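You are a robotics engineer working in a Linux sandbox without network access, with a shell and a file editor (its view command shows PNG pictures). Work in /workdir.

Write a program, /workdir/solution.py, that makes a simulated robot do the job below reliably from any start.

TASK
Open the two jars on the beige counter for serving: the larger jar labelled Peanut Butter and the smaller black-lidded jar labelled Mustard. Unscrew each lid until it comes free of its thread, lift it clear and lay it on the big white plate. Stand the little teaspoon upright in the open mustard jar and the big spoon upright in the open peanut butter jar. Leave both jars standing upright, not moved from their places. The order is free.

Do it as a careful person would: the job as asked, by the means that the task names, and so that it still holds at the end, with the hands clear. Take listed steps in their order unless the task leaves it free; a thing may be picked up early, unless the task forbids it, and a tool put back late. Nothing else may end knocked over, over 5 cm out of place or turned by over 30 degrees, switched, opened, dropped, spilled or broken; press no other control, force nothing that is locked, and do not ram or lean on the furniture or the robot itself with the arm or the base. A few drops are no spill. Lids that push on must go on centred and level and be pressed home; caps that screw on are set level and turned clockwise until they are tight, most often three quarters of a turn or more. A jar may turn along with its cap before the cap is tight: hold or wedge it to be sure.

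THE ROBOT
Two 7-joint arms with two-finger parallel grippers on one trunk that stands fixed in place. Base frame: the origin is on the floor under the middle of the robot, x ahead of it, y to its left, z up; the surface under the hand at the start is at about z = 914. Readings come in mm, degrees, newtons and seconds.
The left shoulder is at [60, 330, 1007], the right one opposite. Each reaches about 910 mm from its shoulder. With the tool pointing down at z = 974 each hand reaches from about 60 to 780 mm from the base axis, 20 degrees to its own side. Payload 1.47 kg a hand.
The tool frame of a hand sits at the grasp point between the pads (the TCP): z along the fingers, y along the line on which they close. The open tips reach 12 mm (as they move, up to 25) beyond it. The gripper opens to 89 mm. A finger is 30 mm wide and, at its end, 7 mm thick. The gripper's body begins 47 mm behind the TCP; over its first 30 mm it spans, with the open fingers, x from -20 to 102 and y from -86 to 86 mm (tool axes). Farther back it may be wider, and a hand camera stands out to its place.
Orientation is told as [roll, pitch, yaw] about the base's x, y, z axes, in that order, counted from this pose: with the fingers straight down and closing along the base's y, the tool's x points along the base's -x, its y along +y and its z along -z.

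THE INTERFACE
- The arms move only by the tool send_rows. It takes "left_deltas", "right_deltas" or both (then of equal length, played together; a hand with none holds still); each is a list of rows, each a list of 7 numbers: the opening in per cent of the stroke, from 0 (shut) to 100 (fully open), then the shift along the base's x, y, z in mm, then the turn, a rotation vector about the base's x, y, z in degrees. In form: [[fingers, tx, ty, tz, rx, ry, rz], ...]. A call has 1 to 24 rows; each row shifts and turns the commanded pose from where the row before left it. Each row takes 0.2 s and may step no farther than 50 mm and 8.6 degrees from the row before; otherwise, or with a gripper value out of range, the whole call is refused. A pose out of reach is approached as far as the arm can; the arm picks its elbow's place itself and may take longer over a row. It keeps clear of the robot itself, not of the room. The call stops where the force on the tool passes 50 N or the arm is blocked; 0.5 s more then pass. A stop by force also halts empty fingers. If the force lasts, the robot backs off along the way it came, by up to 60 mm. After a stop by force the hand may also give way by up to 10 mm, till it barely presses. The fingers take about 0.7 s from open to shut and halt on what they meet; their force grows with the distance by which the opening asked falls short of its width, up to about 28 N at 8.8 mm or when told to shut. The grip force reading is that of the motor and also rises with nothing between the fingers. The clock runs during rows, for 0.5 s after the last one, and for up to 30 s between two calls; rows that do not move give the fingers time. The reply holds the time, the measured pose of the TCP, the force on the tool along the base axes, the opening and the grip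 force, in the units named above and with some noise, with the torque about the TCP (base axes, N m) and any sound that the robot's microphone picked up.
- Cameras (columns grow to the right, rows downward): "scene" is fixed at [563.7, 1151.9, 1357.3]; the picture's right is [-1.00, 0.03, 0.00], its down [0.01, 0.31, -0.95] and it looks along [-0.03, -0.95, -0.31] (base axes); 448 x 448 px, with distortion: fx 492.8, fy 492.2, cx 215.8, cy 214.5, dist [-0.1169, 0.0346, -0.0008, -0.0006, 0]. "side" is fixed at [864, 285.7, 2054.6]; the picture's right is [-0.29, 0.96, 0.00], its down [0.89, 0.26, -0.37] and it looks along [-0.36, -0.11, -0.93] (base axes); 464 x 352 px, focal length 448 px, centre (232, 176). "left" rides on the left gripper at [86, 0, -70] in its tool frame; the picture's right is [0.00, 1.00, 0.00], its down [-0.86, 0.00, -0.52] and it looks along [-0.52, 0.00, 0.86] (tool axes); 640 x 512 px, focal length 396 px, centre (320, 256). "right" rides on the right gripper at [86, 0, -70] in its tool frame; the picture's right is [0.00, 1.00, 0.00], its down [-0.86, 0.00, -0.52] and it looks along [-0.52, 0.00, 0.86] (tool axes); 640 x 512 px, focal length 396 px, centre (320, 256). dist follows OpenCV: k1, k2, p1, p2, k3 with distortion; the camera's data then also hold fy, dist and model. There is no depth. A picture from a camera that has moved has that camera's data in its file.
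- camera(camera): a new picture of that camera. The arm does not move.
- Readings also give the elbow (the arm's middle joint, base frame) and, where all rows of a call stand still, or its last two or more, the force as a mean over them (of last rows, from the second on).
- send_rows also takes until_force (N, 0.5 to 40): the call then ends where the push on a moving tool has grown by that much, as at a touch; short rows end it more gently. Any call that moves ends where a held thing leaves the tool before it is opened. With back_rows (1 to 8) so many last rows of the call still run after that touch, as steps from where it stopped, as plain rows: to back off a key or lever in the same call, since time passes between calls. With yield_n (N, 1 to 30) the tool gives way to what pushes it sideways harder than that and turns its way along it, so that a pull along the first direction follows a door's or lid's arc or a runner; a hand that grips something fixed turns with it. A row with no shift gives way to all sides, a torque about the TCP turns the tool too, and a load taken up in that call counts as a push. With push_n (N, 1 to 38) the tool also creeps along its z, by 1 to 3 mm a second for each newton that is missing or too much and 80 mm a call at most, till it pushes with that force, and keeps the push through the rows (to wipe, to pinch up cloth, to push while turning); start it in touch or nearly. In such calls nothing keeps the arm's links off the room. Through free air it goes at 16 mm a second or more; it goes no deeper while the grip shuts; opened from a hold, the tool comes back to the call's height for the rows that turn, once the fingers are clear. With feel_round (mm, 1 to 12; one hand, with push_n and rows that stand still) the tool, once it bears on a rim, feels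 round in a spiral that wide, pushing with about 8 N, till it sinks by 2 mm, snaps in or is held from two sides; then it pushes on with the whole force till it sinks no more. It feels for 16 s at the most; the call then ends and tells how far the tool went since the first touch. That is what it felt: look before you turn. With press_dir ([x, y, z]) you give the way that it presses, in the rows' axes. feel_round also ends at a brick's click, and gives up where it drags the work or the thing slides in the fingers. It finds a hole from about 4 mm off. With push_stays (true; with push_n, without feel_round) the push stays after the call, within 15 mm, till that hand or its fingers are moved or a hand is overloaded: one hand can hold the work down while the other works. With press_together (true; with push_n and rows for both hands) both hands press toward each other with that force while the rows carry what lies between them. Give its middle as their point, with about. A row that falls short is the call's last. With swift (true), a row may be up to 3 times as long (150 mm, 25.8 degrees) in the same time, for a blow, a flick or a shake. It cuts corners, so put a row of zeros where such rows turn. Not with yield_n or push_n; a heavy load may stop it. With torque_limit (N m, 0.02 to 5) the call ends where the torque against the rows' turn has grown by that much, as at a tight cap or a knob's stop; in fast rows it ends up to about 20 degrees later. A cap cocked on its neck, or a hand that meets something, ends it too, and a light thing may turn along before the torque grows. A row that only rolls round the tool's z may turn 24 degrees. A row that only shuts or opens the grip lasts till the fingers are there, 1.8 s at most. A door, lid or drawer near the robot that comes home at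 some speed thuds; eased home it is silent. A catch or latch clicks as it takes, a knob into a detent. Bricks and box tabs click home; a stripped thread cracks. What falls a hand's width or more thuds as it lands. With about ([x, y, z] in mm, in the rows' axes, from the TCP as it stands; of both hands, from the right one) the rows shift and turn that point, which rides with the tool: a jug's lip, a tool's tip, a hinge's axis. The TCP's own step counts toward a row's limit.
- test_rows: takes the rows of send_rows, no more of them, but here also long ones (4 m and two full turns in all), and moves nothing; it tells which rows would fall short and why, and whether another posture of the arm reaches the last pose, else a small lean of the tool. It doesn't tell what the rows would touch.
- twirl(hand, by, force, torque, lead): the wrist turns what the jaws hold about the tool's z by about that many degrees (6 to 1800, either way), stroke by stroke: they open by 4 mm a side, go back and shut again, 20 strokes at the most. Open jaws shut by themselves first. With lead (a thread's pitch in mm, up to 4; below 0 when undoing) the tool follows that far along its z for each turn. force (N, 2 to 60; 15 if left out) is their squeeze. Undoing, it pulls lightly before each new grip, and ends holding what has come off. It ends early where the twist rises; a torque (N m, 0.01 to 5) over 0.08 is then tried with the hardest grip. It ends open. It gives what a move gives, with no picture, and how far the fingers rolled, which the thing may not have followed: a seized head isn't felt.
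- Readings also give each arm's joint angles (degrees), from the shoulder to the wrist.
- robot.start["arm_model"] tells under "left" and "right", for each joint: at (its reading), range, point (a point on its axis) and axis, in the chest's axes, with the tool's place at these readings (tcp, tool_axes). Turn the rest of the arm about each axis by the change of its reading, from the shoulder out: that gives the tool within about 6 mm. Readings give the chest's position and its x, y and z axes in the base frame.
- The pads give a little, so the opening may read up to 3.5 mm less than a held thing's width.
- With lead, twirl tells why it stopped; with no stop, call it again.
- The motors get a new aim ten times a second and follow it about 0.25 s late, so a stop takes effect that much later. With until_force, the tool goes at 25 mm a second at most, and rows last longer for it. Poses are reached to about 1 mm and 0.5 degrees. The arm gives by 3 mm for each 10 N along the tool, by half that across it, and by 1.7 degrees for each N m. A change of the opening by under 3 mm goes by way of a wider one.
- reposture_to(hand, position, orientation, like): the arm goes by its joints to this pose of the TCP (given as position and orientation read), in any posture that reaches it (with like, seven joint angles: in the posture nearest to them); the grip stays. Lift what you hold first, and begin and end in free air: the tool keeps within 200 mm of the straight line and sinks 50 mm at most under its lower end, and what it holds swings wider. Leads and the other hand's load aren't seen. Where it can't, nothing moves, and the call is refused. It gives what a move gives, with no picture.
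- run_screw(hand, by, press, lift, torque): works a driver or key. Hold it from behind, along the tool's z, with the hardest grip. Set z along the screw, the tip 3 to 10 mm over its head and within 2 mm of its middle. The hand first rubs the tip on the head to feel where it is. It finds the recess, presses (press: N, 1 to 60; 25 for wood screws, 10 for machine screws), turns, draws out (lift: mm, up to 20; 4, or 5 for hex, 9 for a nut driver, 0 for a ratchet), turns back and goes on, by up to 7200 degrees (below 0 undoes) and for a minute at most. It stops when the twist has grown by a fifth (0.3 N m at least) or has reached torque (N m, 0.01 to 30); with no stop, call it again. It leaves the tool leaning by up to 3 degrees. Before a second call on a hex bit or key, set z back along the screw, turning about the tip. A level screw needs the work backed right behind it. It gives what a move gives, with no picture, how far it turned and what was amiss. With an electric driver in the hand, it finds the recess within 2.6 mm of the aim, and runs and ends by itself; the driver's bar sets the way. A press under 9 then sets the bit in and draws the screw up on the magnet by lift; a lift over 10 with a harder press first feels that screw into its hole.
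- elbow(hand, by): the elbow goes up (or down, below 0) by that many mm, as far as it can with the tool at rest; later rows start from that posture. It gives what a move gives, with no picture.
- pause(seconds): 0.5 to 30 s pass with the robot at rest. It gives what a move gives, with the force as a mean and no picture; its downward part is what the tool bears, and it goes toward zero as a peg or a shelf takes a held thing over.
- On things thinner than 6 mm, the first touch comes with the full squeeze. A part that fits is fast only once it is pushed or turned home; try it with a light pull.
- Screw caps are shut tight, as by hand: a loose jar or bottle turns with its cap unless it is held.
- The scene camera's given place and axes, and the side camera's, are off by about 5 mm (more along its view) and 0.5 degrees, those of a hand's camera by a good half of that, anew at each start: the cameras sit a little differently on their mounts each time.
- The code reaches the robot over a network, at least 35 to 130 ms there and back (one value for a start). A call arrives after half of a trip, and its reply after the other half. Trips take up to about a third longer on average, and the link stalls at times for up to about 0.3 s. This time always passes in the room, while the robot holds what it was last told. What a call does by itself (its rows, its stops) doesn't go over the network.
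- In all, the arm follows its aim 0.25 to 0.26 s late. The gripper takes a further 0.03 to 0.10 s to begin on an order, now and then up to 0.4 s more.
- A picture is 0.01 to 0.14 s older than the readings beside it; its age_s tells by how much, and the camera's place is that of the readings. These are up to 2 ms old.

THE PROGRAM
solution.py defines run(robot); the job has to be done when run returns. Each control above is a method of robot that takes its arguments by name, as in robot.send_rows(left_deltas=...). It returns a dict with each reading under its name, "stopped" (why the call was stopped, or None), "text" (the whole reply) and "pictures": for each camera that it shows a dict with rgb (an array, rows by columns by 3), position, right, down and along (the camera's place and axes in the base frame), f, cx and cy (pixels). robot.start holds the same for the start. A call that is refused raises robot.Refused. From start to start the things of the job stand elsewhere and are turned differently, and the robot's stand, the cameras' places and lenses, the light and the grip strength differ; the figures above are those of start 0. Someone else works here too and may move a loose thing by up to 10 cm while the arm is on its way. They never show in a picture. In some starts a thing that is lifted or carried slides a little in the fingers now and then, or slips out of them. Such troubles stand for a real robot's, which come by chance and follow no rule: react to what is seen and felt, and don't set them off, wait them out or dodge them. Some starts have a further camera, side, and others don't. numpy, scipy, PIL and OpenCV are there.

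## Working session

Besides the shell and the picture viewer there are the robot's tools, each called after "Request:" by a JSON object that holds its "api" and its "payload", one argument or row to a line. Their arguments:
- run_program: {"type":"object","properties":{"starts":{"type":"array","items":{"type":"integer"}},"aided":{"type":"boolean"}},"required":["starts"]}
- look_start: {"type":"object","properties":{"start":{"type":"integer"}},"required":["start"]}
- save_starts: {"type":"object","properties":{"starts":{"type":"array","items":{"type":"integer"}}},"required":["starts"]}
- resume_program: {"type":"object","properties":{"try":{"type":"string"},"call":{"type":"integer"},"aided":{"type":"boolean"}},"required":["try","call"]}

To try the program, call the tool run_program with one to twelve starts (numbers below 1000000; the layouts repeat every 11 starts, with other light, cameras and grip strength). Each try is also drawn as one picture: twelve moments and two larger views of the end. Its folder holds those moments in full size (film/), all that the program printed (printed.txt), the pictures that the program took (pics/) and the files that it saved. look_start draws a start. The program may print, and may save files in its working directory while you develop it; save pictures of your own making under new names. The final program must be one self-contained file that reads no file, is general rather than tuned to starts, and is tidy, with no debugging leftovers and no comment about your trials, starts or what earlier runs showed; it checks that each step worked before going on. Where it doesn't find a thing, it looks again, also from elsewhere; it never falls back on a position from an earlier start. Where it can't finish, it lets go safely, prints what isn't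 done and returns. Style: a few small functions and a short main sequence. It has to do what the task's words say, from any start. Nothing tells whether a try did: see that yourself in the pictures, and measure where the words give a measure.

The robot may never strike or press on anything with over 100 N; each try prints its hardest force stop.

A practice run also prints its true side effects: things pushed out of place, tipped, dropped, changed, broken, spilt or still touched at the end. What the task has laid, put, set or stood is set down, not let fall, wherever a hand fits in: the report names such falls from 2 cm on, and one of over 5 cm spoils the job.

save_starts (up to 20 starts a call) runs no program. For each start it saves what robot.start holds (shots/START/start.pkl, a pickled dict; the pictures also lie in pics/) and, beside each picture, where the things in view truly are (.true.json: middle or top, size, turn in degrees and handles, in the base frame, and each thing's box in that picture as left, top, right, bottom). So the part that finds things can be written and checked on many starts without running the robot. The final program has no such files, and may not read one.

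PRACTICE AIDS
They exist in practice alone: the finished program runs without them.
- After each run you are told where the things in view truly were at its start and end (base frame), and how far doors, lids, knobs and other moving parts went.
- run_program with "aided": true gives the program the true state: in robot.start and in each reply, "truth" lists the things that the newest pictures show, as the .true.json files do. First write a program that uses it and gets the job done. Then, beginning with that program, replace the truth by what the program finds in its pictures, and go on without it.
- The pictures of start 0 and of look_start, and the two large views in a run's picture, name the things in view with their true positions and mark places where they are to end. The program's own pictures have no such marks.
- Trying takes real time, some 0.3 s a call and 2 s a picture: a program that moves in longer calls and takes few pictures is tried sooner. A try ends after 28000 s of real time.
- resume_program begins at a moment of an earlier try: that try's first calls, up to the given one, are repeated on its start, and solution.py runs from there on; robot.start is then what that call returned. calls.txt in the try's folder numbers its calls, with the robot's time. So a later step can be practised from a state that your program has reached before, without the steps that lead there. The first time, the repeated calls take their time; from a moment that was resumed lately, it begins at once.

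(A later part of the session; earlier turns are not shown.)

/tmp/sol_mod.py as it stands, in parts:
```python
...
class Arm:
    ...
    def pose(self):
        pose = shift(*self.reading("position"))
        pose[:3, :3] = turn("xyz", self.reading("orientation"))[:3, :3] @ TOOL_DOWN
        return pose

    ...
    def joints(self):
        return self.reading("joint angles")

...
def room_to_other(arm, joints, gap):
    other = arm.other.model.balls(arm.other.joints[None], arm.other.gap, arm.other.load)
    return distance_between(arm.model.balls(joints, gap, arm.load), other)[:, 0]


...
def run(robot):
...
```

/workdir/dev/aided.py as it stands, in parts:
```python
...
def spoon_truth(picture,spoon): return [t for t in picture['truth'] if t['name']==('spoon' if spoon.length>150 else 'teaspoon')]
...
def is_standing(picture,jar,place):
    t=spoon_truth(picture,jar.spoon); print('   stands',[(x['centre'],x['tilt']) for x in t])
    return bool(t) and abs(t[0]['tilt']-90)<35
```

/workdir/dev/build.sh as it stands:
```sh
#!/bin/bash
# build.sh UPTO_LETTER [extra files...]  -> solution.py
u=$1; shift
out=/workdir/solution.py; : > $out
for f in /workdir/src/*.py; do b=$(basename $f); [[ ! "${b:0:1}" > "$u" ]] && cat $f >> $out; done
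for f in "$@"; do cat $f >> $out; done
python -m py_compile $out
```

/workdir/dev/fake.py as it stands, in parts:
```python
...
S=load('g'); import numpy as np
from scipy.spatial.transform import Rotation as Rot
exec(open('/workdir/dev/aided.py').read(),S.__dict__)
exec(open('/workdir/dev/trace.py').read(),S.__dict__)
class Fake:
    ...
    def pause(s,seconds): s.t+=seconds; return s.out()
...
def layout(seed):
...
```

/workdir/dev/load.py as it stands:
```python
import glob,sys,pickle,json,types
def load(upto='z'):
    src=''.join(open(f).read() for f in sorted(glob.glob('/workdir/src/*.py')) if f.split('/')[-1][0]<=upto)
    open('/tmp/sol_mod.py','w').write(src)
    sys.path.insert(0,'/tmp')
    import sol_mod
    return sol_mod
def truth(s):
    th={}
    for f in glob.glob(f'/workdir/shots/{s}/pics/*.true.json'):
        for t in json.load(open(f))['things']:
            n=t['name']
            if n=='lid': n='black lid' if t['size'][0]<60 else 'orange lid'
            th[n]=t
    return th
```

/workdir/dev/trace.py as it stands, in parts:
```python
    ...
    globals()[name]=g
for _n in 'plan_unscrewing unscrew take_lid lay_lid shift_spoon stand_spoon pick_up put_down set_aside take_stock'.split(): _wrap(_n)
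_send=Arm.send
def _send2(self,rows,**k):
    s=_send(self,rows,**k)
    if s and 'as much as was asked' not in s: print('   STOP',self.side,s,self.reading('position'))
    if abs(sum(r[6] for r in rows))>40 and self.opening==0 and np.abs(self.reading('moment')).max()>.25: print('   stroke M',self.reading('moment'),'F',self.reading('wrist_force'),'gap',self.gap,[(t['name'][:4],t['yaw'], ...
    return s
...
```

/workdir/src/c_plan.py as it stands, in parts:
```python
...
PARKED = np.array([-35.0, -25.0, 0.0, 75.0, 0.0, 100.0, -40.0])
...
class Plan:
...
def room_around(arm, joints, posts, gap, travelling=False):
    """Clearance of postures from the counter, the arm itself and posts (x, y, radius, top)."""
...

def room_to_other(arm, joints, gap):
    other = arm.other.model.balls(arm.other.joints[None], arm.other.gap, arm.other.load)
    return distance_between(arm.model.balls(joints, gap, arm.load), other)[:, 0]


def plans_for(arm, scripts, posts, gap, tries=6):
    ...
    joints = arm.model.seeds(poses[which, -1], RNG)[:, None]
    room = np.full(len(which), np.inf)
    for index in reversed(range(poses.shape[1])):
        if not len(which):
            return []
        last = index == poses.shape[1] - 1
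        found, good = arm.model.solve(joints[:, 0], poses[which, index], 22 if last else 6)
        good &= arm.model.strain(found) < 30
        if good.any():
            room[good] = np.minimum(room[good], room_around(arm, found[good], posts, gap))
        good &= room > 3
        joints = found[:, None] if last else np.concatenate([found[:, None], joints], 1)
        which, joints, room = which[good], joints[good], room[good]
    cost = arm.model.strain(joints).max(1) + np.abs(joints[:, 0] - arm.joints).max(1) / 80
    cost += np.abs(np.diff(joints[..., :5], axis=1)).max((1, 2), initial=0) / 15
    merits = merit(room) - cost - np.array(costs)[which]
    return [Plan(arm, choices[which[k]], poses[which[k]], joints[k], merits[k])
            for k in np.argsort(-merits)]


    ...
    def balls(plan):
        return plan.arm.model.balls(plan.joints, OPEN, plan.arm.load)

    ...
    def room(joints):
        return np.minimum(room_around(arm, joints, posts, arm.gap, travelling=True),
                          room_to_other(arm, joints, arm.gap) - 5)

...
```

```bash
cd /workdir; sed -n '530,536p;615,618p;832,835p' /tmp/sol_mod.py; cat > /tmp/dbg.py <<'E'
import sys; sys.path.insert(0,'/workdir/dev')
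import fake; from fake import *
import warnings; warnings.simplefilter('ignore')
_t=S.travel
def travel(arm,goal,posts):
    q0=arm.joints; r=_t(arm,goal,posts)
    print('      travel',arm.side,q0.round(),goal.round(),r,'ends room',S.room_to_other(arm,np.array([q0,goal]),arm.gap).round(),'worst %.0f'%arm.robot.worst, arm.pose[:3,3].round())
    return r
S.travel=travel
for seed in (0,7):
    st,P=layout(seed); r=Fake(st,P); S.run(r)
E
python /tmp/dbg.py | cut -c1-200 | grep -B8 -A2 -m1 "worst -"; python /tmp/dbg.py | cut -c1-200 | grep -B8 -A2 -m1 "worst -20"
```

```text
        swing_through(arm, way[4], end)
        return
    if end[3] < FOLDED:
        with suppress(arm.robot.Refused):
            arm.swing(end)
            return
    arm.glide(*arm.model.poses(way[1:]), speed=150)
            if make_room:
                self.park(arm.other)
            if not travel(arm, plan.joints[0], self.posts()):
                raise Trouble(f"there is no free way for the {arm.side} arm")
    plan = plan_unscrewing(scene, jar)
    turner, holder, hold = plan.arm, plan.partner.arm, lid_hold(jar.lid, plan.choice[1])
    scene.go_to(plan.partner)
    scene.go_to(plan, make_room=False)
[158] lay_lid left ->  cpu 2.5 z 1032.2 gap 89.0
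      travel right [-35. -25.   0.  75.   0. 100. -40.] [ 23. -36.  18. 129. -17.  70.  63.] True ends room [395. 196.] worst 16 [ 372. -135. 1130.]
      travel right [ 23. -36.  18. 129. -17.  70.  63.] [-35. -25.   0.  75.   0. 100. -40.] True ends room [196. 395.] worst 16 [ 326. -517. 1398.]
      travel left [  13.   41.   23.   53.  -29.   82. -117.] [  24.   16.   25.   88.   -7.   77. -110.] True ends room [395. 256.] worst 16 [ 454.  -59. 1029.]
[172] pick_up <left [487.0, -46.0, 0.0, 21.0] merit -6.0> hold teaspoon ->  cpu 0.3 
      travel right [-35. -25.   0.  75.   0. 100. -40.] [-35. -25.   0.  75.   0. 100. -40.] True ends room [256. 256.] worst 16 [ 326. -517. 1398.]
      travel left [  24.   16.   25.   88.   -7.   77. -110.] [ 89.  19.  -9.  97. -85.  93. 116.] True ends room [256.  13.] worst 13 [ 389. -153. 1155.]
[191] stand_spoon mustard jar left ->  cpu 0.7 z 1055.7 gap 89.0
      travel left [ 91.  25.  -5.  98. -75.  94. 124.] [ 58. -26. -23. 124. -32.  58.  47.] True ends room [-65. 445.] worst -65 [ 484.  149. 1130.]
      travel left [ 58. -26. -23. 124. -32.  58.  47.] [  -3.   18.  -11.   83.    4.   78. -127.] True ends room [445. 404.] worst -65 [ 616.  449. 1029.]
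[204] pick_up <left [629.0, 481.0, 0.0, 67.0] merit -2.8> hold big spoon ->  cpu 0.2 
      travel right [-52. -37.  15. 104.  27.  85. -34.] [  19.   11.  -22.  115.   60.  108. -136.] True ends room [305. 199.] worst 97 [ 423. -125. 1033.]
      travel left [ 37.  14.   2.  66. -29.  67.  43.] [ 43. -17.   4. 122.  10.  46. -18.] True ends room [199.  75.] worst 41 [ 383.  -55. 1108.]
[70] unscrew mustard jar ->  cpu 6.9 
      travel left [ 48. -17.   0. 123.   9.  45. -17.] [  1.  33.  17.  72. -12.  46.   4.] True ends room [ 65. 315.] worst 16 [ 783.  165. 1038.]
[79] put_down left [786.0, 164.0, 6.0, 345.0] ->  cpu 0.1 z 1038.5 gap 89.0
[79] lay_lid left ->  cpu 0.3 z 1038.5 gap 89.0
[79] plan_unscrewing peanut butter jar -> <left [0, 105] merit -19.4><right [350, 10] merit -11.9> cpu 5.6 
      travel left [  1.  33.  17.  72. -12.  46.   4.] [-35. -25.   0.  75.   0. 100. -40.] True ends room [298. 405.] worst 16 [ 327.  516. 1399.]
      travel right [  19.   11.  -22.  115.   60.  108. -136.] [ 95.  15.  -9. 112. -76.  88. 128.] True ends room [405. -20.] worst -20 [ 321.  134. 1038.]
      travel left [-35. -25.   0.  75.   0. 100. -40.] [ 52.  -3. -24.  94.   6. 102.  29.] True ends room [-20.  46.] worst -20 [ 400.  120. 1119.]
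[140] unscrew peanut butter jar ->  cpu 6.9 Traceback (most recent call last):
  File "/tmp/dbg.py", line 11, in <module>
    st,P=layout(seed); r=Fake(st,P); S.run(r)
                                     ~~~~~^^^
  File "/tmp/sol_mod.py", line 1050, in run
    pursue(scene, work_on_spoon, jar, lambda: jar.spoon in scene.standing or scene.is_shut(jar))
    ~~~~~~^^^^^^^^^^^^^^^^^^^^^^^^^^^^^^^^^^^^^^^^^^^^^^^^^^^^^^^^^^^^^^^^^^^^^^^^^^^^^^^^^^^^^^
  File "/tmp/sol_mod.py", line 1028, in pursue
    trouble = attempt(scene, take_stock) if scene.in_doubt else attempt(scene, work, jar)
                                                                ~~~~~~~^^^^^^^^^^^^^^^^^^
  File "/tmp/sol_mod.py", line 1014, in attempt
    step(scene, *arguments)
    ~~~~^^^^^^^^^^^^^^^^^^^
  File "/tmp/sol_mod.py", line 993, in work_on_spoon
    stand_spoon(scene, jar, arm)
    ~~~~~~~~~~~^^^^^^^^^^^^^^^^^
  File "<string>", line 21, in g
BrokenPipeError: [Errno 32] Broken pipe
Exception ignored on flushing sys.stdout:
BrokenPipeError: [Errno 32] Broken pipe
```

```bash
cd /workdir; python - <<'E'
def sub(f,a,b,n=1):
    s=open(f).read(); assert s.count(a)>=1,(f,a); open(f,'w').write(s.replace(a,b) if n==0 else s.replace(a,b,n))
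C='src/c_plan.py'
sub(C,'''def room_to_other(arm, joints, gap):
    other = arm.other.model.balls(arm.other.joints[None], arm.other.gap, arm.other.load)
''','''def room_to_other(arm, joints, gap, parked=False):
    """Clearance of postures from the other arm as it stands, or as it would if parked."""
    posture = PARKED if parked else arm.other.joints
    other = arm.other.model.balls(posture[None], arm.other.gap, arm.other.load)
''')
sub(C,'''        if good.any():
            room[good] = np.minimum(room[good], room_around(arm, found[good], posts, gap))
''','''        if good.any():
            room[good] = np.min([room[good], room_around(arm, found[good], posts, gap),
                                 room_to_other(arm, found[good], gap, parked=True) - 12], 0)
''')
E
(python dev/fake.py 0 1 2 3 4 5 $(seq 11 20) > /tmp/f1.txt 2>&1 &) ; python dev/fake.py 6 7 8 9 10 $(seq 21 30) > /tmp/f2.txt 2>&1; sleep 30; cat /tmp/f1.txt /tmp/f2.txt | cut -c1-250
```

```text
seed 0 lids [True, True] spoons 2 time 240 calls 146 cpu 23 armroom 16 limit 22  aside 0 shift 0 {}
seed 1 lids [True, True] spoons 2 time 256 calls 158 cpu 23 armroom 13 limit 31  aside 0 shift 1 {}
seed 2 lids [True, True] spoons 2 time 235 calls 143 cpu 16 armroom 15 limit 13  aside 0 shift 0 {}
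seed 3 lids [True, True] spoons 2 time 239 calls 147 cpu 12 armroom 8 limit 12  aside 0 shift 0 {}
seed 4 lids [True, True] spoons 2 time 238 calls 144 cpu 16 armroom 8 limit 32  aside 0 shift 0 {}
seed 5 lids [True, True] spoons 2 time 258 calls 158 cpu 32 armroom 14 limit 23  aside 0 shift 1 {}
seed 11 lids [True, True] spoons 2 time 262 calls 161 cpu 28 armroom 16 limit 27  aside 0 shift 1 {}
seed 12 lids [True, False] spoons 1 time 250 calls 174 cpu 69 armroom 15 limit 30  aside 0 shift 0 {'there is no way to unscrew the orange lid': 8}
seed 13 lids [True, True] spoons 2 time 240 calls 144 cpu 29 armroom 13 limit 26  aside 0 shift 0 {}
seed 14 lids [True, True] spoons 2 time 228 calls 138 cpu 15 armroom 9 limit 15  aside 0 shift 0 {}
seed 15 lids [True, True] spoons 2 time 248 calls 150 cpu 17 armroom 15 limit 15  aside 0 shift 0 {}
seed 16 lids [True, True] spoons 2 time 258 calls 160 cpu 23 armroom 13 limit 31  aside 0 shift 1 {}
seed 17 lids [True, True] spoons 2 time 249 calls 150 cpu 19 armroom 12 limit 15  aside 0 shift 0 {}
seed 18 lids [True, True] spoons 2 time 267 calls 160 cpu 25 armroom 16 limit 14  aside 0 shift 1 {}
seed 19 lids [True, True] spoons 2 time 233 calls 139 cpu 14 armroom 8 limit 25  aside 0 shift 0 {}
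seed 6 lids [True, True] spoons 2 time 242 calls 148 cpu 25 armroom 15 limit 12  aside 0 shift 0 {}
seed 7 lids [True, True] spoons 2 time 265 calls 159 cpu 31 armroom 14 limit 32  aside 0 shift 1 {}
seed 8 lids [True, True] spoons 2 time 242 calls 144 cpu 15 armroom 13 limit 17  aside 0 shift 0 {}
seed 9 lids [True, True] spoons 2 time 251 calls 151 cpu 24 armroom 14 limit 15  aside 0 shift 0 {}
seed 10 lids [True, True] spoons 2 time 263 calls 158 cpu 27 armroom 10 limit 21  aside 0 shift 1 {}
seed 21 lids [True, True] spoons 2 time 257 calls 159 cpu 25 armroom 12 limit 30  aside 0 shift 1 {}
seed 22 lids [True, True] spoons 2 time 231 calls 143 cpu 20 armroom 15 limit 32  aside 0 shift 0 {}
seed 23 lids [True, True] spoons 2 time 259 calls 159 cpu 22 armroom 15 limit 33  aside 0 shift 1 {}
seed 24 lids [True, True] spoons 2 time 238 calls 141 cpu 23 armroom 13 limit 24  aside 0 shift 0 {}
seed 25 lids [True, True] spoons 2 time 227 calls 139 cpu 19 armroom 8 limit 12  aside 0 shift 0 {}
seed 26 lids [True, True] spoons 2 time 239 calls 144 cpu 19 armroom 10 limit 14  aside 0 shift 0 {}
seed 27 lids [True, True] spoons 2 time 278 calls 171 cpu 23 armroom 14 limit 30  aside 0 shift 2 {}
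seed 28 lids [True, True] spoons 2 time 260 calls 162 cpu 22 armroom 13 limit 9  aside 0 shift 1 {}
seed 29 lids [True, True] spoons 2 time 267 calls 161 cpu 28 armroom 14 limit 33  aside 0 shift 1 {}
seed 30 lids [True, True] spoons 2 time 230 calls 140 cpu 14 armroom 10 limit 32  aside 0 shift 0 {}
```

```bash
cd /workdir; sed -i "s/    if thing==PLATE: print('   lids'.*/    pass/" dev/aided.py; python - <<'E'
s=open('/workdir/dev/aided.py').read()
s=s.replace("""    t=spoon_truth(picture,jar.spoon); print('   stands',[(x['centre'],x['tilt']) for x in t])
""","""    t=spoon_truth(picture,jar.spoon)
""")
open('/workdir/dev/aided.py','w').write(s)
s=open('/workdir/dev/trace.py').read()
s=s.replace("'plan_unscrewing unscrew take_lid lay_lid shift_spoon stand_spoon pick_up put_down set_aside take_stock'","'plan_unscrewing take_lid stand_spoon pick_up put_down'")
s=s.replace("""    if abs(sum(r[6] for r in rows))>40 and""","""    if 0 and abs(sum(r[6] for r in rows))>40 and""")
open('/workdir/dev/trace.py','w').write(s)
E
dev/build.sh g dev/st0.py dev/aided.py dev/trace.py
```

```text
(no output)
```

Request:
{"api": "run_program", "payload": {
  "starts": [0,1,2,3,4,5,6,7,8,9,10],
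  "aided": true
}}

```text
start 0: the program ran to its end; ended at 358 s after 223 calls; force stops 0; side effects: none; picture: runs/024_start0/film.png
truly, at the start (base frame, mm): peanut butter jar middle [521.0, 149.0, 969.0], turned -130.0 degrees; dinner plate middle [736.0, 91.0, 926.0], turned 0.0 degrees; mustard jar middle [407.0, -148.0, 957.0], turned 129.0 degrees; teaspoon middle [487.0, -46.0, 921.0], turned 21.0 degrees; spoon middle [629.0, 481.0, 923.0], turned 67.0 degrees; lid middle [407.0, -148.0, 997.0], turned 129.0 degrees; lid middle [521.0, 149.0, 1017.0], turned -130.0 degrees
truly, at the end (base frame, mm): peanut butter jar middle [520.0, 150.0, 969.0], turned -129.0 degrees; dinner plate middle [736.0, 91.0, 926.0], turned 0.0 degrees; mustard jar middle [406.0, -147.0, 957.0], turned 129.0 degrees; teaspoon middle [407.0, -162.0, 986.0], turned 90.0 degrees; spoon middle [514.0, 122.0, 1011.0], turned 84.0 degrees
   REFUSED left [  54.  -24.  -10.   80.   -5.  123. -137.] [-13.  23.   5.  44.   3.  82.  -8.] it found no way there; nothing moved
[30] plan_unscrewing mustard jar -> <left [330, 60] merit -28.4><right [150, 16] merit -17.3> cpu 3.5 
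[128] put_down left [765.0, 128.0, 6.0, 0.0] ->  cpu 0.1 z 1039.6 gap 88.7
[128] plan_unscrewing peanut butter jar -> <left [15, 105] merit -19.7><right [10, 10] merit -12.0> cpu 5.2 
[237] put_down left [701.0, 83.0, 6.0, 210.0] ->  cpu 0.1 z 1030.7 gap 86.8
[259] pick_up <left [487.0, -46.0, 0.0, 21.0] merit -7.3> hold teaspoon ->  cpu 0.2 
[281] stand_spoon mustard jar left ->  cpu 0.5 z 1056.3 gap 88.7
   folded left [  17.   -7.   12.  137.  104.   64. -131.] [ 26. -15.   4. 131.  42.  59. -46.] off [-15.  -1.  14.  -0.   4.   2.  -2.]
[305] pick_up <left [629.0, 481.0, 0.0, 67.0] merit -2.6> hold big spoon ->  cpu 0.1 
[327] stand_spoon peanut butter jar left ->  cpu 0.4 z 1079.2 gap 88.7
The job is done.

start 1: the program ran to its end; ended at 392 s after 241 calls; force stops 0; side effects: none; picture: runs/024_start1/film.png
truly, at the start (base frame, mm): peanut butter jar middle [651.0, 298.0, 969.0], turned 156.0 degrees; dinner plate middle [689.0, 30.0, 926.0], turned -110.0 degrees; mustard jar middle [423.0, -221.0, 957.0], turned 7.0 degrees; teaspoon middle [565.0, -275.0, 921.0], turned 46.0 degrees; spoon middle [801.0, 497.0, 923.0], turned -90.0 degrees; lid middle [423.0, -221.0, 997.0], turned 6.0 degrees
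truly, at the end (base frame, mm): peanut butter jar middle [651.0, 298.0, 969.0], turned 157.0 degrees; dinner plate middle [689.0, 30.0, 926.0], turned -109.0 degrees; mustard jar middle [423.0, -219.0, 957.0], turned 6.0 degrees; teaspoon middle [423.0, -228.0, 981.0], turned 114.0 degrees; spoon middle [666.0, 322.0, 1011.0], turned -120.0 degrees
   REFUSED left [-35. -17.  -8.  75.  -3. 122. 135.] [-22.  24.  23.  44.  -7.  82.  -5.] it found no way there; nothing moved
[32] plan_unscrewing mustard jar -> <left [285, 60] merit -27.3><right [110, 16] merit -16.9> cpu 3.8 
[134] put_down left [686.0, -17.0, 6.0, 315.0] ->  cpu 0.1 z 1036.5 gap 88.4
[134] plan_unscrewing peanut butter jar -> <left [75, 105] merit -29.9><right [60, 10] merit -16.4> cpu 5.1 
[237] put_down left [667.0, 59.0, 6.0, 90.0] ->  cpu 0.1 z 1031.6 gap 87.6
[262] pick_up <right [565.0, -275.0, 0.0, 46.0] merit -2.7> hold teaspoon ->  cpu 0.2 
[282] stand_spoon mustard jar right ->  cpu 0.6 z 1055.5 gap 88.7
[301] pick_up <left [801.0, 497.0, 0.0, -90.0] merit -17.3><left [630.0, 480.0, 0.0, -90.0] merit -8.6> hold big spoon ->  cpu 0.2 
[312] put_down left [630.0, 480.0, 0.0, -90.0] ->  cpu 0.1 z 1033.7 gap 88.8
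[329] pick_up <left [630.0, 481.0, 0.0, -94.0] merit -1.4> hold big spoon ->  cpu 0.2 
[357] stand_spoon peanut butter jar left ->  cpu 0.7 z 1079.6 gap 88.3
The job is done.

start 2: the program ran to its end; ended at 354 s after 218 calls; force stops 0; side effects: none; picture: runs/024_start2/film.png
truly, at the start (base frame, mm): peanut butter jar middle [351.0, -162.0, 969.0], turned 34.0 degrees; dinner plate middle [751.0, 63.0, 926.0], turned 77.0 degrees; mustard jar middle [392.0, -295.0, 957.0], turned 21.0 degrees; teaspoon middle [630.0, -485.0, 921.0], turned 171.0 degrees; spoon middle [536.0, 195.0, 923.0], turned 104.0 degrees; lid middle [351.0, -162.0, 1017.0], turned 34.0 degrees; lid middle [392.0, -295.0, 997.0], turned 21.0 degrees
truly, at the end (base frame, mm): peanut butter jar middle [351.0, -161.0, 969.0], turned 34.0 degrees; dinner plate middle [751.0, 63.0, 926.0], turned 77.0 degrees; mustard jar middle [392.0, -295.0, 957.0], turned 21.0 degrees; teaspoon middle [389.0, -282.0, 984.0], turned -73.0 degrees; spoon middle [330.0, -180.0, 1011.0], turned 47.0 degrees
[26] plan_unscrewing mustard jar -> <left [285, 60] merit -27.7><right [110, 16] merit -17.1> cpu 2.5 
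[125] put_down left [781.0, 100.0, 6.0, 345.0] ->  cpu 0.1 z 1037.7 gap 88.6
[125] plan_unscrewing peanut butter jar -> <right [0, 120] merit -24.4><left [350, 10] merit -12.0> cpu 7.3 
[235] put_down right [719.0, 46.0, 6.0, 240.0] ->  cpu 0.1 z 1033.8 gap 87.1
[255] pick_up <right [630.0, -485.0, 0.0, 171.0] merit -1.9> hold teaspoon ->  cpu 0.2 
[277] stand_spoon mustard jar right ->  cpu 0.4 z 1054.9 gap 88.7
[298] pick_up <left [536.0, 195.0, 0.0, 104.0] merit -2.2> hold big spoon ->  cpu 0.2 
[320] stand_spoon peanut butter jar left ->  cpu 0.4 z 1078.1 gap 88.5
The job is done.

start 3: the program ran to its end; ended at 361 s after 217 calls; force stops 0; side effects: none; picture: runs/024_start3/film.png
truly, at the start (base frame, mm): peanut butter jar middle [547.0, 302.0, 969.0], turned -29.0 degrees; dinner plate middle [797.0, 179.0, 926.0], turned 81.0 degrees; mustard jar middle [642.0, -176.0, 957.0], turned -12.0 degrees; teaspoon middle [419.0, -318.0, 921.0], turned 35.0 degrees; spoon middle [517.0, 549.0, 923.0], turned 10.0 degrees; lid middle [642.0, -176.0, 997.0], turned -12.0 degrees; lid middle [547.0, 302.0, 1017.0], turned -29.0 degrees
truly, at the end (base frame, mm): peanut butter jar middle [548.0, 301.0, 969.0], turned -29.0 degrees; dinner plate middle [798.0, 180.0, 926.0], turned 81.0 degrees; mustard jar middle [641.0, -175.0, 957.0], turned -12.0 degrees; teaspoon middle [648.0, -186.0, 985.0], turned 119.0 degrees; spoon middle [556.0, 328.0, 1011.0], turned -105.0 degrees
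truly, parts that move: towel drawer slides from 0 (shut) to 380 (open) mm: 0 at the start, 0 to 0 on the way, 0 at the end; utensil drawer slides from 0 (shut) to 380 (open) mm: 0 at the start, 0 to 0 on the way, 0 at the end
   REFUSED left [  47.  -17.   -5.   74.   -2.  123. -139.] [-13.  23.   5.  44.   3.  82.  -8.] it found no way there; nothing moved
[31] plan_unscrewing mustard jar -> <left [300, 45] merit -38.8><right [100, 16] merit -16.6> cpu 2.6 
[131] put_down left [840.0, 199.0, 6.0, 315.0] ->  cpu 0.1 z 1037.7 gap 88.9
[131] plan_unscrewing peanut butter jar -> <left [90, 105] merit -17.3><right [100, 10] merit -9.3> cpu 5.5 
[234] put_down left [771.0, 204.0, 6.0, 150.0] ->  cpu 0.1 z 1034.0 gap 86.7
   folded right [ 12.  -5.   7. 107. -12.  49.  24.] [-23. -31.  17. 134.   9.  76. 135.] off [12.  1. -9.  0. -5. -1.  5.]
[257] pick_up <right [419.0, -318.0, 0.0, 35.0] merit -12.5> hold teaspoon ->  cpu 0.2 
[276] stand_spoon mustard jar right ->  cpu 0.4 z 1056.1 gap 88.8
[298] pick_up <left [517.0, 549.0, 0.0, 10.0] merit -3.8> hold big spoon ->  cpu 0.2 
[328] stand_spoon peanut butter jar left ->  cpu 0.5 z 1079.7 gap 88.5
The job is done.

start 4: the program ran to its end; ended at 367 s after 237 calls; force stops 0; side effects: none; picture: runs/024_start4/film.png
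truly, at the start (base frame, mm): peanut butter jar middle [564.0, 266.0, 969.0], turned -27.0 degrees; dinner plate middle [879.0, 240.0, 926.0], turned 161.0 degrees; mustard jar middle [533.0, 101.0, 957.0], turned -16.0 degrees; teaspoon middle [573.0, -97.0, 921.0], turned 12.0 degrees; spoon middle [521.0, 456.0, 923.0], turned -90.0 degrees; lid middle [533.0, 101.0, 997.0], turned -16.0 degrees; lid middle [564.0, 266.0, 1017.0], turned -27.0 degrees
truly, at the end (base frame, mm): peanut butter jar middle [566.0, 265.0, 969.0], turned -26.0 degrees; dinner plate middle [879.0, 240.0, 926.0], turned 161.0 degrees; mustard jar middle [532.0, 102.0, 957.0], turned -16.0 degrees; teaspoon middle [537.0, 107.0, 981.0], turned -136.0 degrees; spoon middle [573.0, 237.0, 1011.0], turned 105.0 degrees
truly, parts that move: utensil drawer slides from 0 (shut) to 380 (open) mm: 0 at the start, 0 to 0 on the way, 0 at the end; cutlery drawer slides from 0 (shut) to 380 (open) mm: 0 at the start, 0 to 0 on the way, 0 at the end
[27] plan_unscrewing mustard jar -> <left [255, 45] merit -36.0><right [80, 24] merit -14.4> cpu 3.3 
[121] put_down left [891.0, 194.0, 6.0, 330.0] ->  cpu 0.1 z 1036.7 gap 88.8
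[121] plan_unscrewing peanut butter jar -> <left [285, 45] merit -49.0><right [110, 24] merit -25.3> cpu 4.2 
[219] put_down left [850.0, 261.0, 6.0, 330.0] ->  cpu 0.1 z 1034.2 gap 87.1
[239] pick_up <left [573.0, -97.0, 0.0, 12.0] merit -2.9> hold teaspoon ->  cpu 0.2 
   REFUSED left [  31.   41.   22.   51.  -14.   91. -120.] [ 67.  10. -10. 109. -83.  99. 119.] it found no way there; nothing moved
[266] stand_spoon mustard jar left ->  cpu 0.5 z 1055.6 gap 88.8
[285] pick_up <left [521.0, 456.0, 0.0, -90.0] merit -1.2> hold big spoon ->  cpu 0.1 
   swing off left [ -41.    2.   16.  111.   86.   98. -114.] [ 20.  -0. -20.   0.   1.   1.  -0.]
[309] stand_spoon peanut butter jar left ->  cpu 0.3 z 1079.4 gap 88.8
The job is done.

start 5: the program ran to its end; ended at 584 s after 389 calls; force stops 0; side effects: teaspoon was dropped, not set down; picture: runs/024_start5/film.png
truly, at the start (base frame, mm): peanut butter jar middle [531.0, 279.0, 969.0], turned 26.0 degrees; dinner plate middle [629.0, 58.0, 926.0], turned 178.0 degrees; mustard jar middle [455.0, -295.0, 957.0], turned -136.0 degrees; teaspoon middle [618.0, -211.0, 921.0], turned 37.0 degrees; spoon middle [772.0, 266.0, 923.0], turned -168.0 degrees; lid middle [455.0, -295.0, 997.0], turned -136.0 degrees; lid middle [531.0, 279.0, 1017.0], turned 26.0 degrees
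truly, at the end (base frame, mm): peanut butter jar middle [532.0, 276.0, 969.0], turned 26.0 degrees; dinner plate middle [629.0, 58.0, 926.0], turned 178.0 degrees; mustard jar middle [454.0, -294.0, 957.0], turned -136.0 degrees; teaspoon middle [452.0, -307.0, 985.0], turned 110.0 degrees; spoon middle [531.0, 252.0, 1012.0], turned 90.0 degrees
.1 
[129] put_down left [654.0, 18.0, 6.0, 300.0] ->  cpu 0.1 z 1036.9 gap 89.1
[129] plan_unscrewing peanut butter jar -> <left [30, 105] merit -20.7><right [30, 10] merit -14.0> cpu 8.3 
[247] put_down left [607.0, 87.0, 6.0, 90.0] ->  cpu 0.1 z 1030.8 gap 87.2
[268] pick_up <right [618.0, -211.0, 0.0, 37.0] merit -13.4> hold teaspoon ->  cpu 0.1 
[276] stand_spoon  mustard jar right !! Trouble('the right arm was stopped: stopped (right hand): the held thing left the tool; the commanded pose is now the measured one')
Trouble: the right arm was stopped: stopped (right hand): the held thing left the tool; the commanded pose is now the measured one
[324] pick_up <right [463.0, -379.0, 0.0, 143.0] merit -2.0> hold teaspoon ->  cpu 0.2 
[344] stand_spoon mustard jar right ->  cpu 0.6 z 1055.8 gap 88.1
[362] pick_up <left [772.0, 266.0, 0.0, -168.0] merit -13.0><left [630.0, 420.0, 0.0, -168.0] merit -9.5> hold big spoon ->  cpu 0.1 
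[374] put_down left [630.0, 420.0, 0.0, -168.0] ->  cpu 0.1 z 1031.5 gap 88.8
   STOP left stopped in row 7 (left hand): the held thing left the tool; the commanded pose is now the measured one [ 665.   426.7 1012.5]
[391] pick_up  <left [631.0, 420.0, 0.0, -168.0] merit -1.5> hold big spoon !! Trouble('the left hand did not get through: stopped in row 7 (left hand): the held thing left the tool; the commanded pose is now the measured one')
Trouble: the left hand did not get through: stopped in row 7 (left hand): the held thing left the tool; the commanded pose is now the measured one
[439] pick_up <left [634.0, 420.0, 0.0, -168.0] merit -1.4> hold big spoon ->  cpu 0.1 
[440] stand_spoon  peanut butter jar left !! Trouble('the right arm was stopped: stopped (left hand): the held thing left the tool; the commanded pose is now the measured one')
Trouble: the right arm was stopped: stopped (left hand): the held thing left the tool; the commanded pose is now the measured one
[482] pick_up <left [659.0, 429.0, 0.0, -167.0] merit -1.8> hold big spoon ->  cpu 0.2 
[485] stand_spoon  peanut butter jar left !! Trouble('the left arm was stopped: stopped (left hand): the held thing left the tool; the commanded pose is now the measured one')
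Trouble: the left arm was stopped: stopped (left hand): the held thing left the tool; the commanded pose is now the measured one
[529] pick_up <left [602.0, 298.0, 0.0, 132.0] merit -33.5> hold big spoon ->  cpu 0.2 
[550] stand_spoon peanut butter jar left ->  cpu 0.4 z 1078.4 gap 88.3
The job is done.

start 6: the program ran to its end; ended at 373 s after 223 calls; force stops 0; side effects: none; picture: runs/024_start6/film.png
truly, at the start (base frame, mm): peanut butter jar middle [511.0, 193.0, 969.0], turned -5.0 degrees; dinner plate middle [728.0, 90.0, 926.0], turned 173.0 degrees; mustard jar middle [452.0, -124.0, 957.0], turned -133.0 degrees; teaspoon middle [708.0, -306.0, 921.0], turned 76.0 degrees; spoon middle [555.0, 311.0, 923.0], turned -18.0 degrees; lid middle [452.0, -124.0, 997.0], turned -133.0 degrees; lid middle [511.0, 193.0, 1017.0], turned -5.0 degrees
truly, at the end (base frame, mm): peanut butter jar middle [511.0, 193.0, 969.0], turned -5.0 degrees; dinner plate middle [729.0, 91.0, 926.0], turned 174.0 degrees; mustard jar middle [451.0, -123.0, 957.0], turned -133.0 degrees; teaspoon middle [461.0, -136.0, 987.0], turned 127.0 degrees; spoon middle [526.0, 217.0, 1011.0], turned -129.0 degrees
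[28] plan_unscrewing mustard jar -> <left [285, 60] merit -27.3><right [110, 16] merit -16.8> cpu 3.9 
[126] put_down left [757.0, 127.0, 6.0, 330.0] ->  cpu 0.1 z 1039.1 gap 88.3
[126] plan_unscrewing peanut butter jar -> <left [15, 105] merit -19.2><right [10, 10] merit -11.9> cpu 5.3 
[239] put_down left [694.0, 84.0, 6.0, 210.0] ->  cpu 0.1 z 1031.7 gap 87.3
[259] pick_up <right [708.0, -306.0, 0.0, 76.0] merit -1.8> hold teaspoon ->  cpu 0.2 
[286] stand_spoon mustard jar right ->  cpu 0.4 z 1055.6 gap 89.0
[313] pick_up <left [555.0, 311.0, 0.0, -18.0] merit -3.5> hold big spoon ->  cpu 0.2 
[337] stand_spoon peanut butter jar left ->  cpu 0.7 z 1079.4 gap 88.6
The job is done.

start 7: the program ran to its end; ended at 441 s after 278 calls; force stops 0; side effects: none; picture: runs/024_start7/film.png
truly, at the start (base frame, mm): peanut butter jar middle [399.0, 120.0, 969.0], turned 19.0 degrees; dinner plate middle [759.0, 125.0, 926.0], turned 85.0 degrees; mustard jar middle [385.0, -58.0, 957.0], turned 2.0 degrees; teaspoon middle [572.0, -247.0, 921.0], turned -25.0 degrees; spoon middle [788.0, 434.0, 923.0], turned 14.0 degrees; lid middle [385.0, -58.0, 997.0], turned 2.0 degrees; lid middle [399.0, 120.0, 1017.0], turned 19.0 degrees
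truly, at the end (base frame, mm): peanut butter jar middle [398.0, 120.0, 969.0], turned 19.0 degrees; dinner plate middle [759.0, 124.0, 926.0], turned 85.0 degrees; mustard jar middle [384.0, -56.0, 957.0], turned 2.0 degrees; teaspoon middle [375.0, -44.0, 986.0], turned -87.0 degrees; spoon middle [383.0, 96.0, 1011.0], turned 62.0 degrees
   REFUSED left [  47.  -15.   -5.   70.   -2.  125. -139.] [-13.  23.   5.  44.   3.  82.  -8.] it found no way there; nothing moved
   REFUSED right [  40.  -16.    1.   78.    0.  118. -139.] [  1.  24. -20.  44.  16.  83. -13.] it found no way there; nothing moved
[35] plan_unscrewing mustard jar -> <left [315, 60] merit -32.9><right [130, 16] merit -16.9> cpu 4.1 
[133] put_down left [763.0, 78.0, 6.0, 345.0] ->  cpu 0.1 z 1037.7 gap 88.5
[133] plan_unscrewing peanut butter jar -> <left [0, 105] merit -19.7><right [0, 10] merit -12.3> cpu 5.0 
[242] put_down left [733.0, 150.0, 6.0, 135.0] ->  cpu 0.1 z 1031.7 gap 87.3
[265] pick_up  <right [572.0, -247.0, 0.0, -25.0] merit -3.2> hold teaspoon !! Trouble('the right hand has no proper hold of the teaspoon')
Trouble: the right hand has no proper hold of the teaspoon
[312] pick_up <right [589.0, -294.0, 0.0, -34.0] merit -3.2> hold teaspoon ->  cpu 0.2 
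[332] stand_spoon mustard jar right ->  cpu 0.5 z 1055.5 gap 88.8
[352] pick_up <left [788.0, 434.0, 0.0, 14.0] merit -13.2><left [695.0, 420.0, 0.0, -31.0] merit -8.2> hold big spoon ->  cpu 0.1 
[363] put_down left [695.0, 420.0, 0.0, -31.0] ->  cpu 0.1 z 1033.1 gap 88.7
[381] pick_up <left [696.0, 420.0, 0.0, -31.0] merit -1.5> hold big spoon ->  cpu 0.2 
   REFUSED left [  4.  31. -22.  66.  11.  85. 133.] [ -19.    3.   12.  109.   73.  123. -117.] it found no way there; nothing moved
[410] stand_spoon peanut butter jar left ->  cpu 0.4 z 1079.0 gap 88.5
The job is done.

start 8: the program ran to its end; ended at 447 s after 292 calls; force stops 0; side effects: none; picture: runs/024_start8/film.png
truly, at the start (base frame, mm): peanut butter jar middle [601.0, -205.0, 969.0], turned -135.0 degrees; dinner plate middle [681.0, 91.0, 926.0], turned 8.0 degrees; mustard jar middle [473.0, -172.0, 957.0], turned -168.0 degrees; teaspoon middle [446.0, -499.0, 921.0], turned 150.0 degrees; spoon middle [611.0, 340.0, 923.0], turned -25.0 degrees; lid middle [473.0, -172.0, 997.0], turned -168.0 degrees; lid middle [601.0, -205.0, 1017.0], turned -135.0 degrees
truly, at the end (base frame, mm): peanut butter jar middle [601.0, -205.0, 969.0], turned -134.0 degrees; dinner plate middle [685.0, 88.0, 926.0], turned 8.0 degrees; mustard jar middle [474.0, -174.0, 957.0], turned -168.0 degrees; teaspoon middle [482.0, -186.0, 986.0], turned 119.0 degrees; spoon middle [592.0, -232.0, 1011.0], turned 70.0 degrees
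[26] plan_unscrewing mustard jar -> <right [165, 60] merit -32.2><left [350, 16] merit -16.4> cpu 3.9 
   MOVED black lid Place(x=np.float64(718.2926959142162), y=np.float64(61.580536520021326), height=6, heading=60) Place(x=722.0, y=57.0, height=6, heading=0.0)
[131] put_down right [718.0, 62.0, 6.0, 60.0] ->  cpu 0.1 z 1039.1 gap 88.6
[131] plan_unscrewing peanut butter jar -> <right [75, 60] merit -22.2><left [250, 16] merit -10.5> cpu 6.7 
   MOVED plate Place(x=681.0, y=91.0, height=0.0, heading=0.0) Place(x=685.0, y=88.0, height=0.0, heading=0.0)
[235] put_down right [654.0, 69.0, 6.0, 15.0] ->  cpu 0.1 z 1033.5 gap 88.2
   STOP right stopped in row 7 (right hand): the held thing left the tool; the commanded pose is now the measured one [ 475.5 -515.6 1008.8]
[254] pick_up  <right [446.0, -499.0, 0.0, 150.0] merit -1.2> hold teaspoon !! Trouble('the right hand did not get through: stopped in row 7 (right hand): the held thing left the tool; the commanded pose is now the measured one')
Trouble: the right hand did not get through: stopped in row 7 (right hand): the held thing left the tool; the commanded pose is now the measured one
[298] pick_up <right [461.0, -509.0, 0.0, 157.0] merit -1.3> hold teaspoon ->  cpu 0.2 
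[319] stand_spoon mustard jar right ->  cpu 0.3 z 1056.5 gap 88.3
[342] pick_up  <left [611.0, 340.0, 0.0, -25.0] merit -1.9> hold big spoon !! Trouble('the left hand has no proper hold of the big spoon')
Trouble: the left hand has no proper hold of the big spoon
[385] pick_up <left [648.0, 366.0, 0.0, -16.0] merit -2.0> hold big spoon ->  cpu 0.2 
   REFUSED left [ 10.  16. -18.  87.   5.  78. 156.] [ 18.  47.  18.  50.  78.  73. -96.] it found no way there; nothing moved
[416] stand_spoon peanut butter jar left ->  cpu 0.3 z 1079.1 gap 88.8
The job is done.

start 9: the program ran to its end; ended at 463 s after 303 calls; force stops 0; side effects: none; picture: runs/024_start9/film.png
truly, at the start (base frame, mm): peanut butter jar middle [377.0, 4.0, 969.0], turned 139.0 degrees; dinner plate middle [822.0, 30.0, 926.0], turned -90.0 degrees; mustard jar middle [585.0, -318.0, 957.0], turned 150.0 degrees; teaspoon middle [685.0, -426.0, 921.0], turned 16.0 degrees; spoon middle [522.0, 292.0, 923.0], turned -129.0 degrees; lid middle [377.0, 4.0, 1017.0], turned 139.0 degrees; lid middle [585.0, -318.0, 997.0], turned 150.0 degrees
truly, at the end (base frame, mm): peanut butter jar middle [377.0, 6.0, 969.0], turned 141.0 degrees; dinner plate middle [824.0, 27.0, 926.0], turned -90.0 degrees; mustard jar middle [585.0, -318.0, 957.0], turned 150.0 degrees; teaspoon middle [575.0, -324.0, 985.0], turned 11.0 degrees; spoon middle [362.0, -18.0, 1011.0], turned 59.0 degrees
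[26] plan_unscrewing mustard jar -> <right [90, 35] merit -36.0><left [270, 24] merit -16.3> cpu 2.2 
   MOVED black lid Place(x=np.float64(854.7877217173516), y=np.float64(-4.368812964452388), height=6, heading=45) Place(x=857.0, y=-9.0, height=6, heading=0.0)
[123] put_down right [855.0, -4.0, 6.0, 45.0] ->  cpu 0.1 z 1037.0 gap 88.8
[123] plan_unscrewing peanut butter jar -> <left [345, 120] merit -26.6><right [340, 10] merit -13.9> cpu 6.6 
   MOVED plate Place(x=822.0, y=30.0, height=0.0, heading=0.0) Place(x=824.0, y=27.0, height=0.0, heading=0.0)
[241] put_down left [790.0, 39.0, 6.0, 150.0] ->  cpu 0.1 z 1035.4 gap 87.5
   STOP right stopped in row 4 (right hand): the held thing left the tool; the commanded pose is now the measured one [ 651.9 -435.2  966.9]
[260] pick_up  <right [685.0, -426.0, 0.0, 16.0] merit -2.5> hold teaspoon !! Trouble('the right hand did not get through: stopped in row 4 (right hand): the held thing left the tool; the commanded pose is now the measured one')
Trouble: the right hand did not get through: stopped in row 4 (right hand): the held thing left the tool; the commanded pose is now the measured one
[308] pick_up <right [683.0, -424.0, 0.0, 17.0] merit -2.5> hold teaspoon ->  cpu 0.2 
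[314] stand_spoon  mustard jar right !! Trouble('the right arm was stopped: stopped (right hand): the held thing left the tool; the commanded pose is now the measured one')
Trouble: the right arm was stopped: stopped (right hand): the held thing left the tool; the commanded pose is now the measured one
[360] pick_up <right [655.0, -456.0, 0.0, 34.0] merit -2.2> hold teaspoon ->  cpu 0.2 
[383] stand_spoon mustard jar right ->  cpu 0.5 z 1056.0 gap 88.7
[401] pick_up <left [522.0, 292.0, 0.0, -129.0] merit -1.7> hold big spoon ->  cpu 0.2 
   REFUSED left [  8.   1.  -6. 106.   0.  73.  52.] [  -0.   -5.    8.  117.   82.  111. -113.] it found no way there; nothing moved
[432] stand_spoon peanut butter jar left ->  cpu 0.5 z 1079.2 gap 89.0
The job is done.

start 10: the program ran to its end; ended at 441 s after 281 calls; force stops 0; side effects: none; picture: runs/024_start10/film.png
truly, at the start (base frame, mm): peanut butter jar middle [486.0, 204.0, 969.0], turned -17.0 degrees; dinner plate middle [807.0, -20.0, 926.0], turned -90.0 degrees; mustard jar middle [367.0, -151.0, 957.0], turned -129.0 degrees; teaspoon middle [732.0, -381.0, 921.0], turned 168.0 degrees; spoon middle [640.0, 327.0, 923.0], turned 54.0 degrees; lid middle [367.0, -151.0, 997.0], turned -129.0 degrees; lid middle [486.0, 204.0, 1017.0], turned -17.0 degrees
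truly, at the end (base frame, mm): peanut butter jar middle [485.0, 204.0, 969.0], turned -17.0 degrees; dinner plate middle [806.0, -22.0, 926.0], turned -90.0 degrees; mustard jar middle [366.0, -150.0, 957.0], turned -130.0 degrees; teaspoon middle [367.0, -162.0, 984.0], turned 121.0 degrees; spoon middle [477.0, 175.0, 1012.0], turned 78.0 degrees
[27] plan_unscrewing mustard jar -> <left [0, 45] merit -35.0><right [170, 16] merit -18.5> cpu 3.9 
[126] put_down left [804.0, -67.0, 6.0, 345.0] ->  cpu 0.1 z 1038.1 gap 88.9
[126] plan_unscrewing peanut butter jar -> <left [210, 45] merit -27.1><right [20, 16] merit -10.6> cpu 3.6 
[229] put_down left [784.0, 7.0, 6.0, 300.0] ->  cpu 0.1 z 1034.4 gap 87.0
[250] pick_up  <right [732.0, -381.0, 0.0, 168.0] merit -9.0><right [630.0, -360.0, 0.0, 168.0] merit -5.9> hold teaspoon !! Trouble('the right hand met something on its way')
Trouble: the right hand met something on its way
[300] pick_up <right [781.0, -376.0, 0.0, 161.0] merit -11.3><right [630.0, -360.0, 0.0, 161.0] merit -7.6> hold teaspoon ->  cpu 0.2 
[310] put_down right [630.0, -360.0, 0.0, 161.0] ->  cpu 0.1 z 1033.0 gap 88.7
[332] pick_up <right [629.0, -360.0, 0.0, 161.0] merit -1.1> hold teaspoon ->  cpu 0.2 
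[359] stand_spoon mustard jar right ->  cpu 0.5 z 1056.0 gap 88.4
[387] pick_up <left [640.0, 327.0, 0.0, 54.0] merit -5.7> hold big spoon ->  cpu 0.2 
[408] stand_spoon peanut butter jar left ->  cpu 0.5 z 1079.5 gap 88.9
The job is done.
```

```bash
cd /workdir; ls runs/024_start5 runs/024_start5/film; awk '{ if ($0 ~ /./) print }' runs/024_start5/calls.txt | sed -n '1,3p;155,225p' | cut -c1-230
```

```text
runs/024_start5:
calls.txt
film
film.png
log.pkl
pics
printed.txt
solution.py

runs/024_start5/film:
00_0s.png
01_27s.png
02_59s.png
03_88s.png
04_114s.png
05_147s.png
06_187s.png
07_233s.png
08_290s.png
09_385s.png
10_480s.png
11_584s.png
1 1.1 s pause
2 1.9 s send_rows
3 3.0 s pause
155 272.2 s reposture_to
156 274.7 s reposture_to
157 276.2 s reposture_to
158 277.3 s pause
159 278.1 s send_rows
160 279.2 s pause
161 280.6 s send_rows
162 283.2 s reposture_to
163 284.3 s pause
164 284.4 s camera
165 286.7 s reposture_to
166 288.8 s reposture_to
167 289.9 s pause
168 290.0 s camera
169 293.0 s reposture_to
170 294.1 s pause
171 294.2 s camera
172 296.5 s reposture_to
173 297.6 s pause
174 297.7 s camera
175 301.1 s reposture_to
176 302.2 s pause
177 302.3 s camera
178 303.6 s reposture_to
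179 304.7 s pause
180 304.8 s camera
181 307.8 s reposture_to
182 308.9 s pause
183 309.0 s camera
184 311.2 s reposture_to
185 312.3 s pause
186 312.4 s camera
187 313.7 s send_rows
188 315.2 s send_rows
189 316.3 s pause
190 317.2 s send_rows
191 319.9 s send_rows
192 320.9 s send_rows
193 321.9 s send_rows
194 323.8 s send_rows
195 327.5 s reposture_to
196 328.4 s reposture_to
197 330.0 s send_rows
198 331.1 s pause
199 334.6 s send_rows
200 337.0 s send_rows
201 338.4 s send_rows
202 339.4 s send_rows
203 340.4 s send_rows
204 342.2 s send_rows
205 343.4 s send_rows
206 344.5 s pause
207 344.6 s camera
208 347.2 s reposture_to
209 348.3 s pause
210 348.4 s camera
211 351.8 s reposture_to
212 352.9 s pause
213 353.0 s camera
214 354.2 s send_rows
215 355.8 s send_rows
216 356.9 s pause
217 359.5 s send_rows
218 360.5 s send_rows
219 362.5 s send_rows
220 364.4 s reposture_to
221 365.6 s send_rows
222 368.2 s send_rows
223 369.2 s send_rows
224 371.0 s send_rows
225 372.4 s send_rows
```

View /workdir/runs/024_start5/film.png

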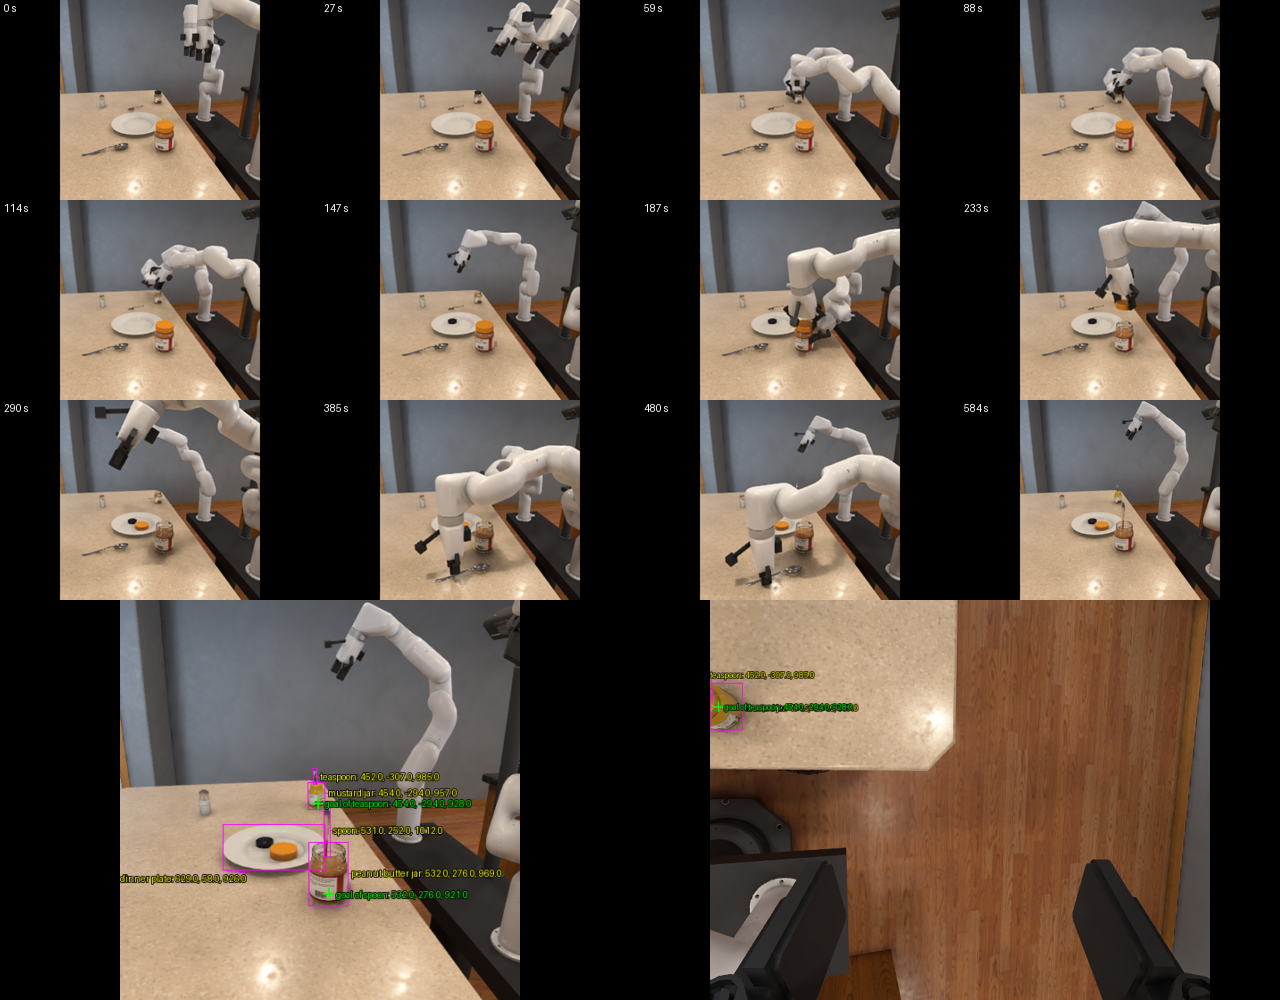

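```bash
cd /workdir; cat > solution.py <<'E'
def run(robot):
    s=robot.start
    print(s['text'][:900])
    print([t for t in s.get('truth',[]) if 'spoon' in t['name'] or 'must' in t['name']])
    robot.pause(seconds=2)
E
```

```text
(no output)
```

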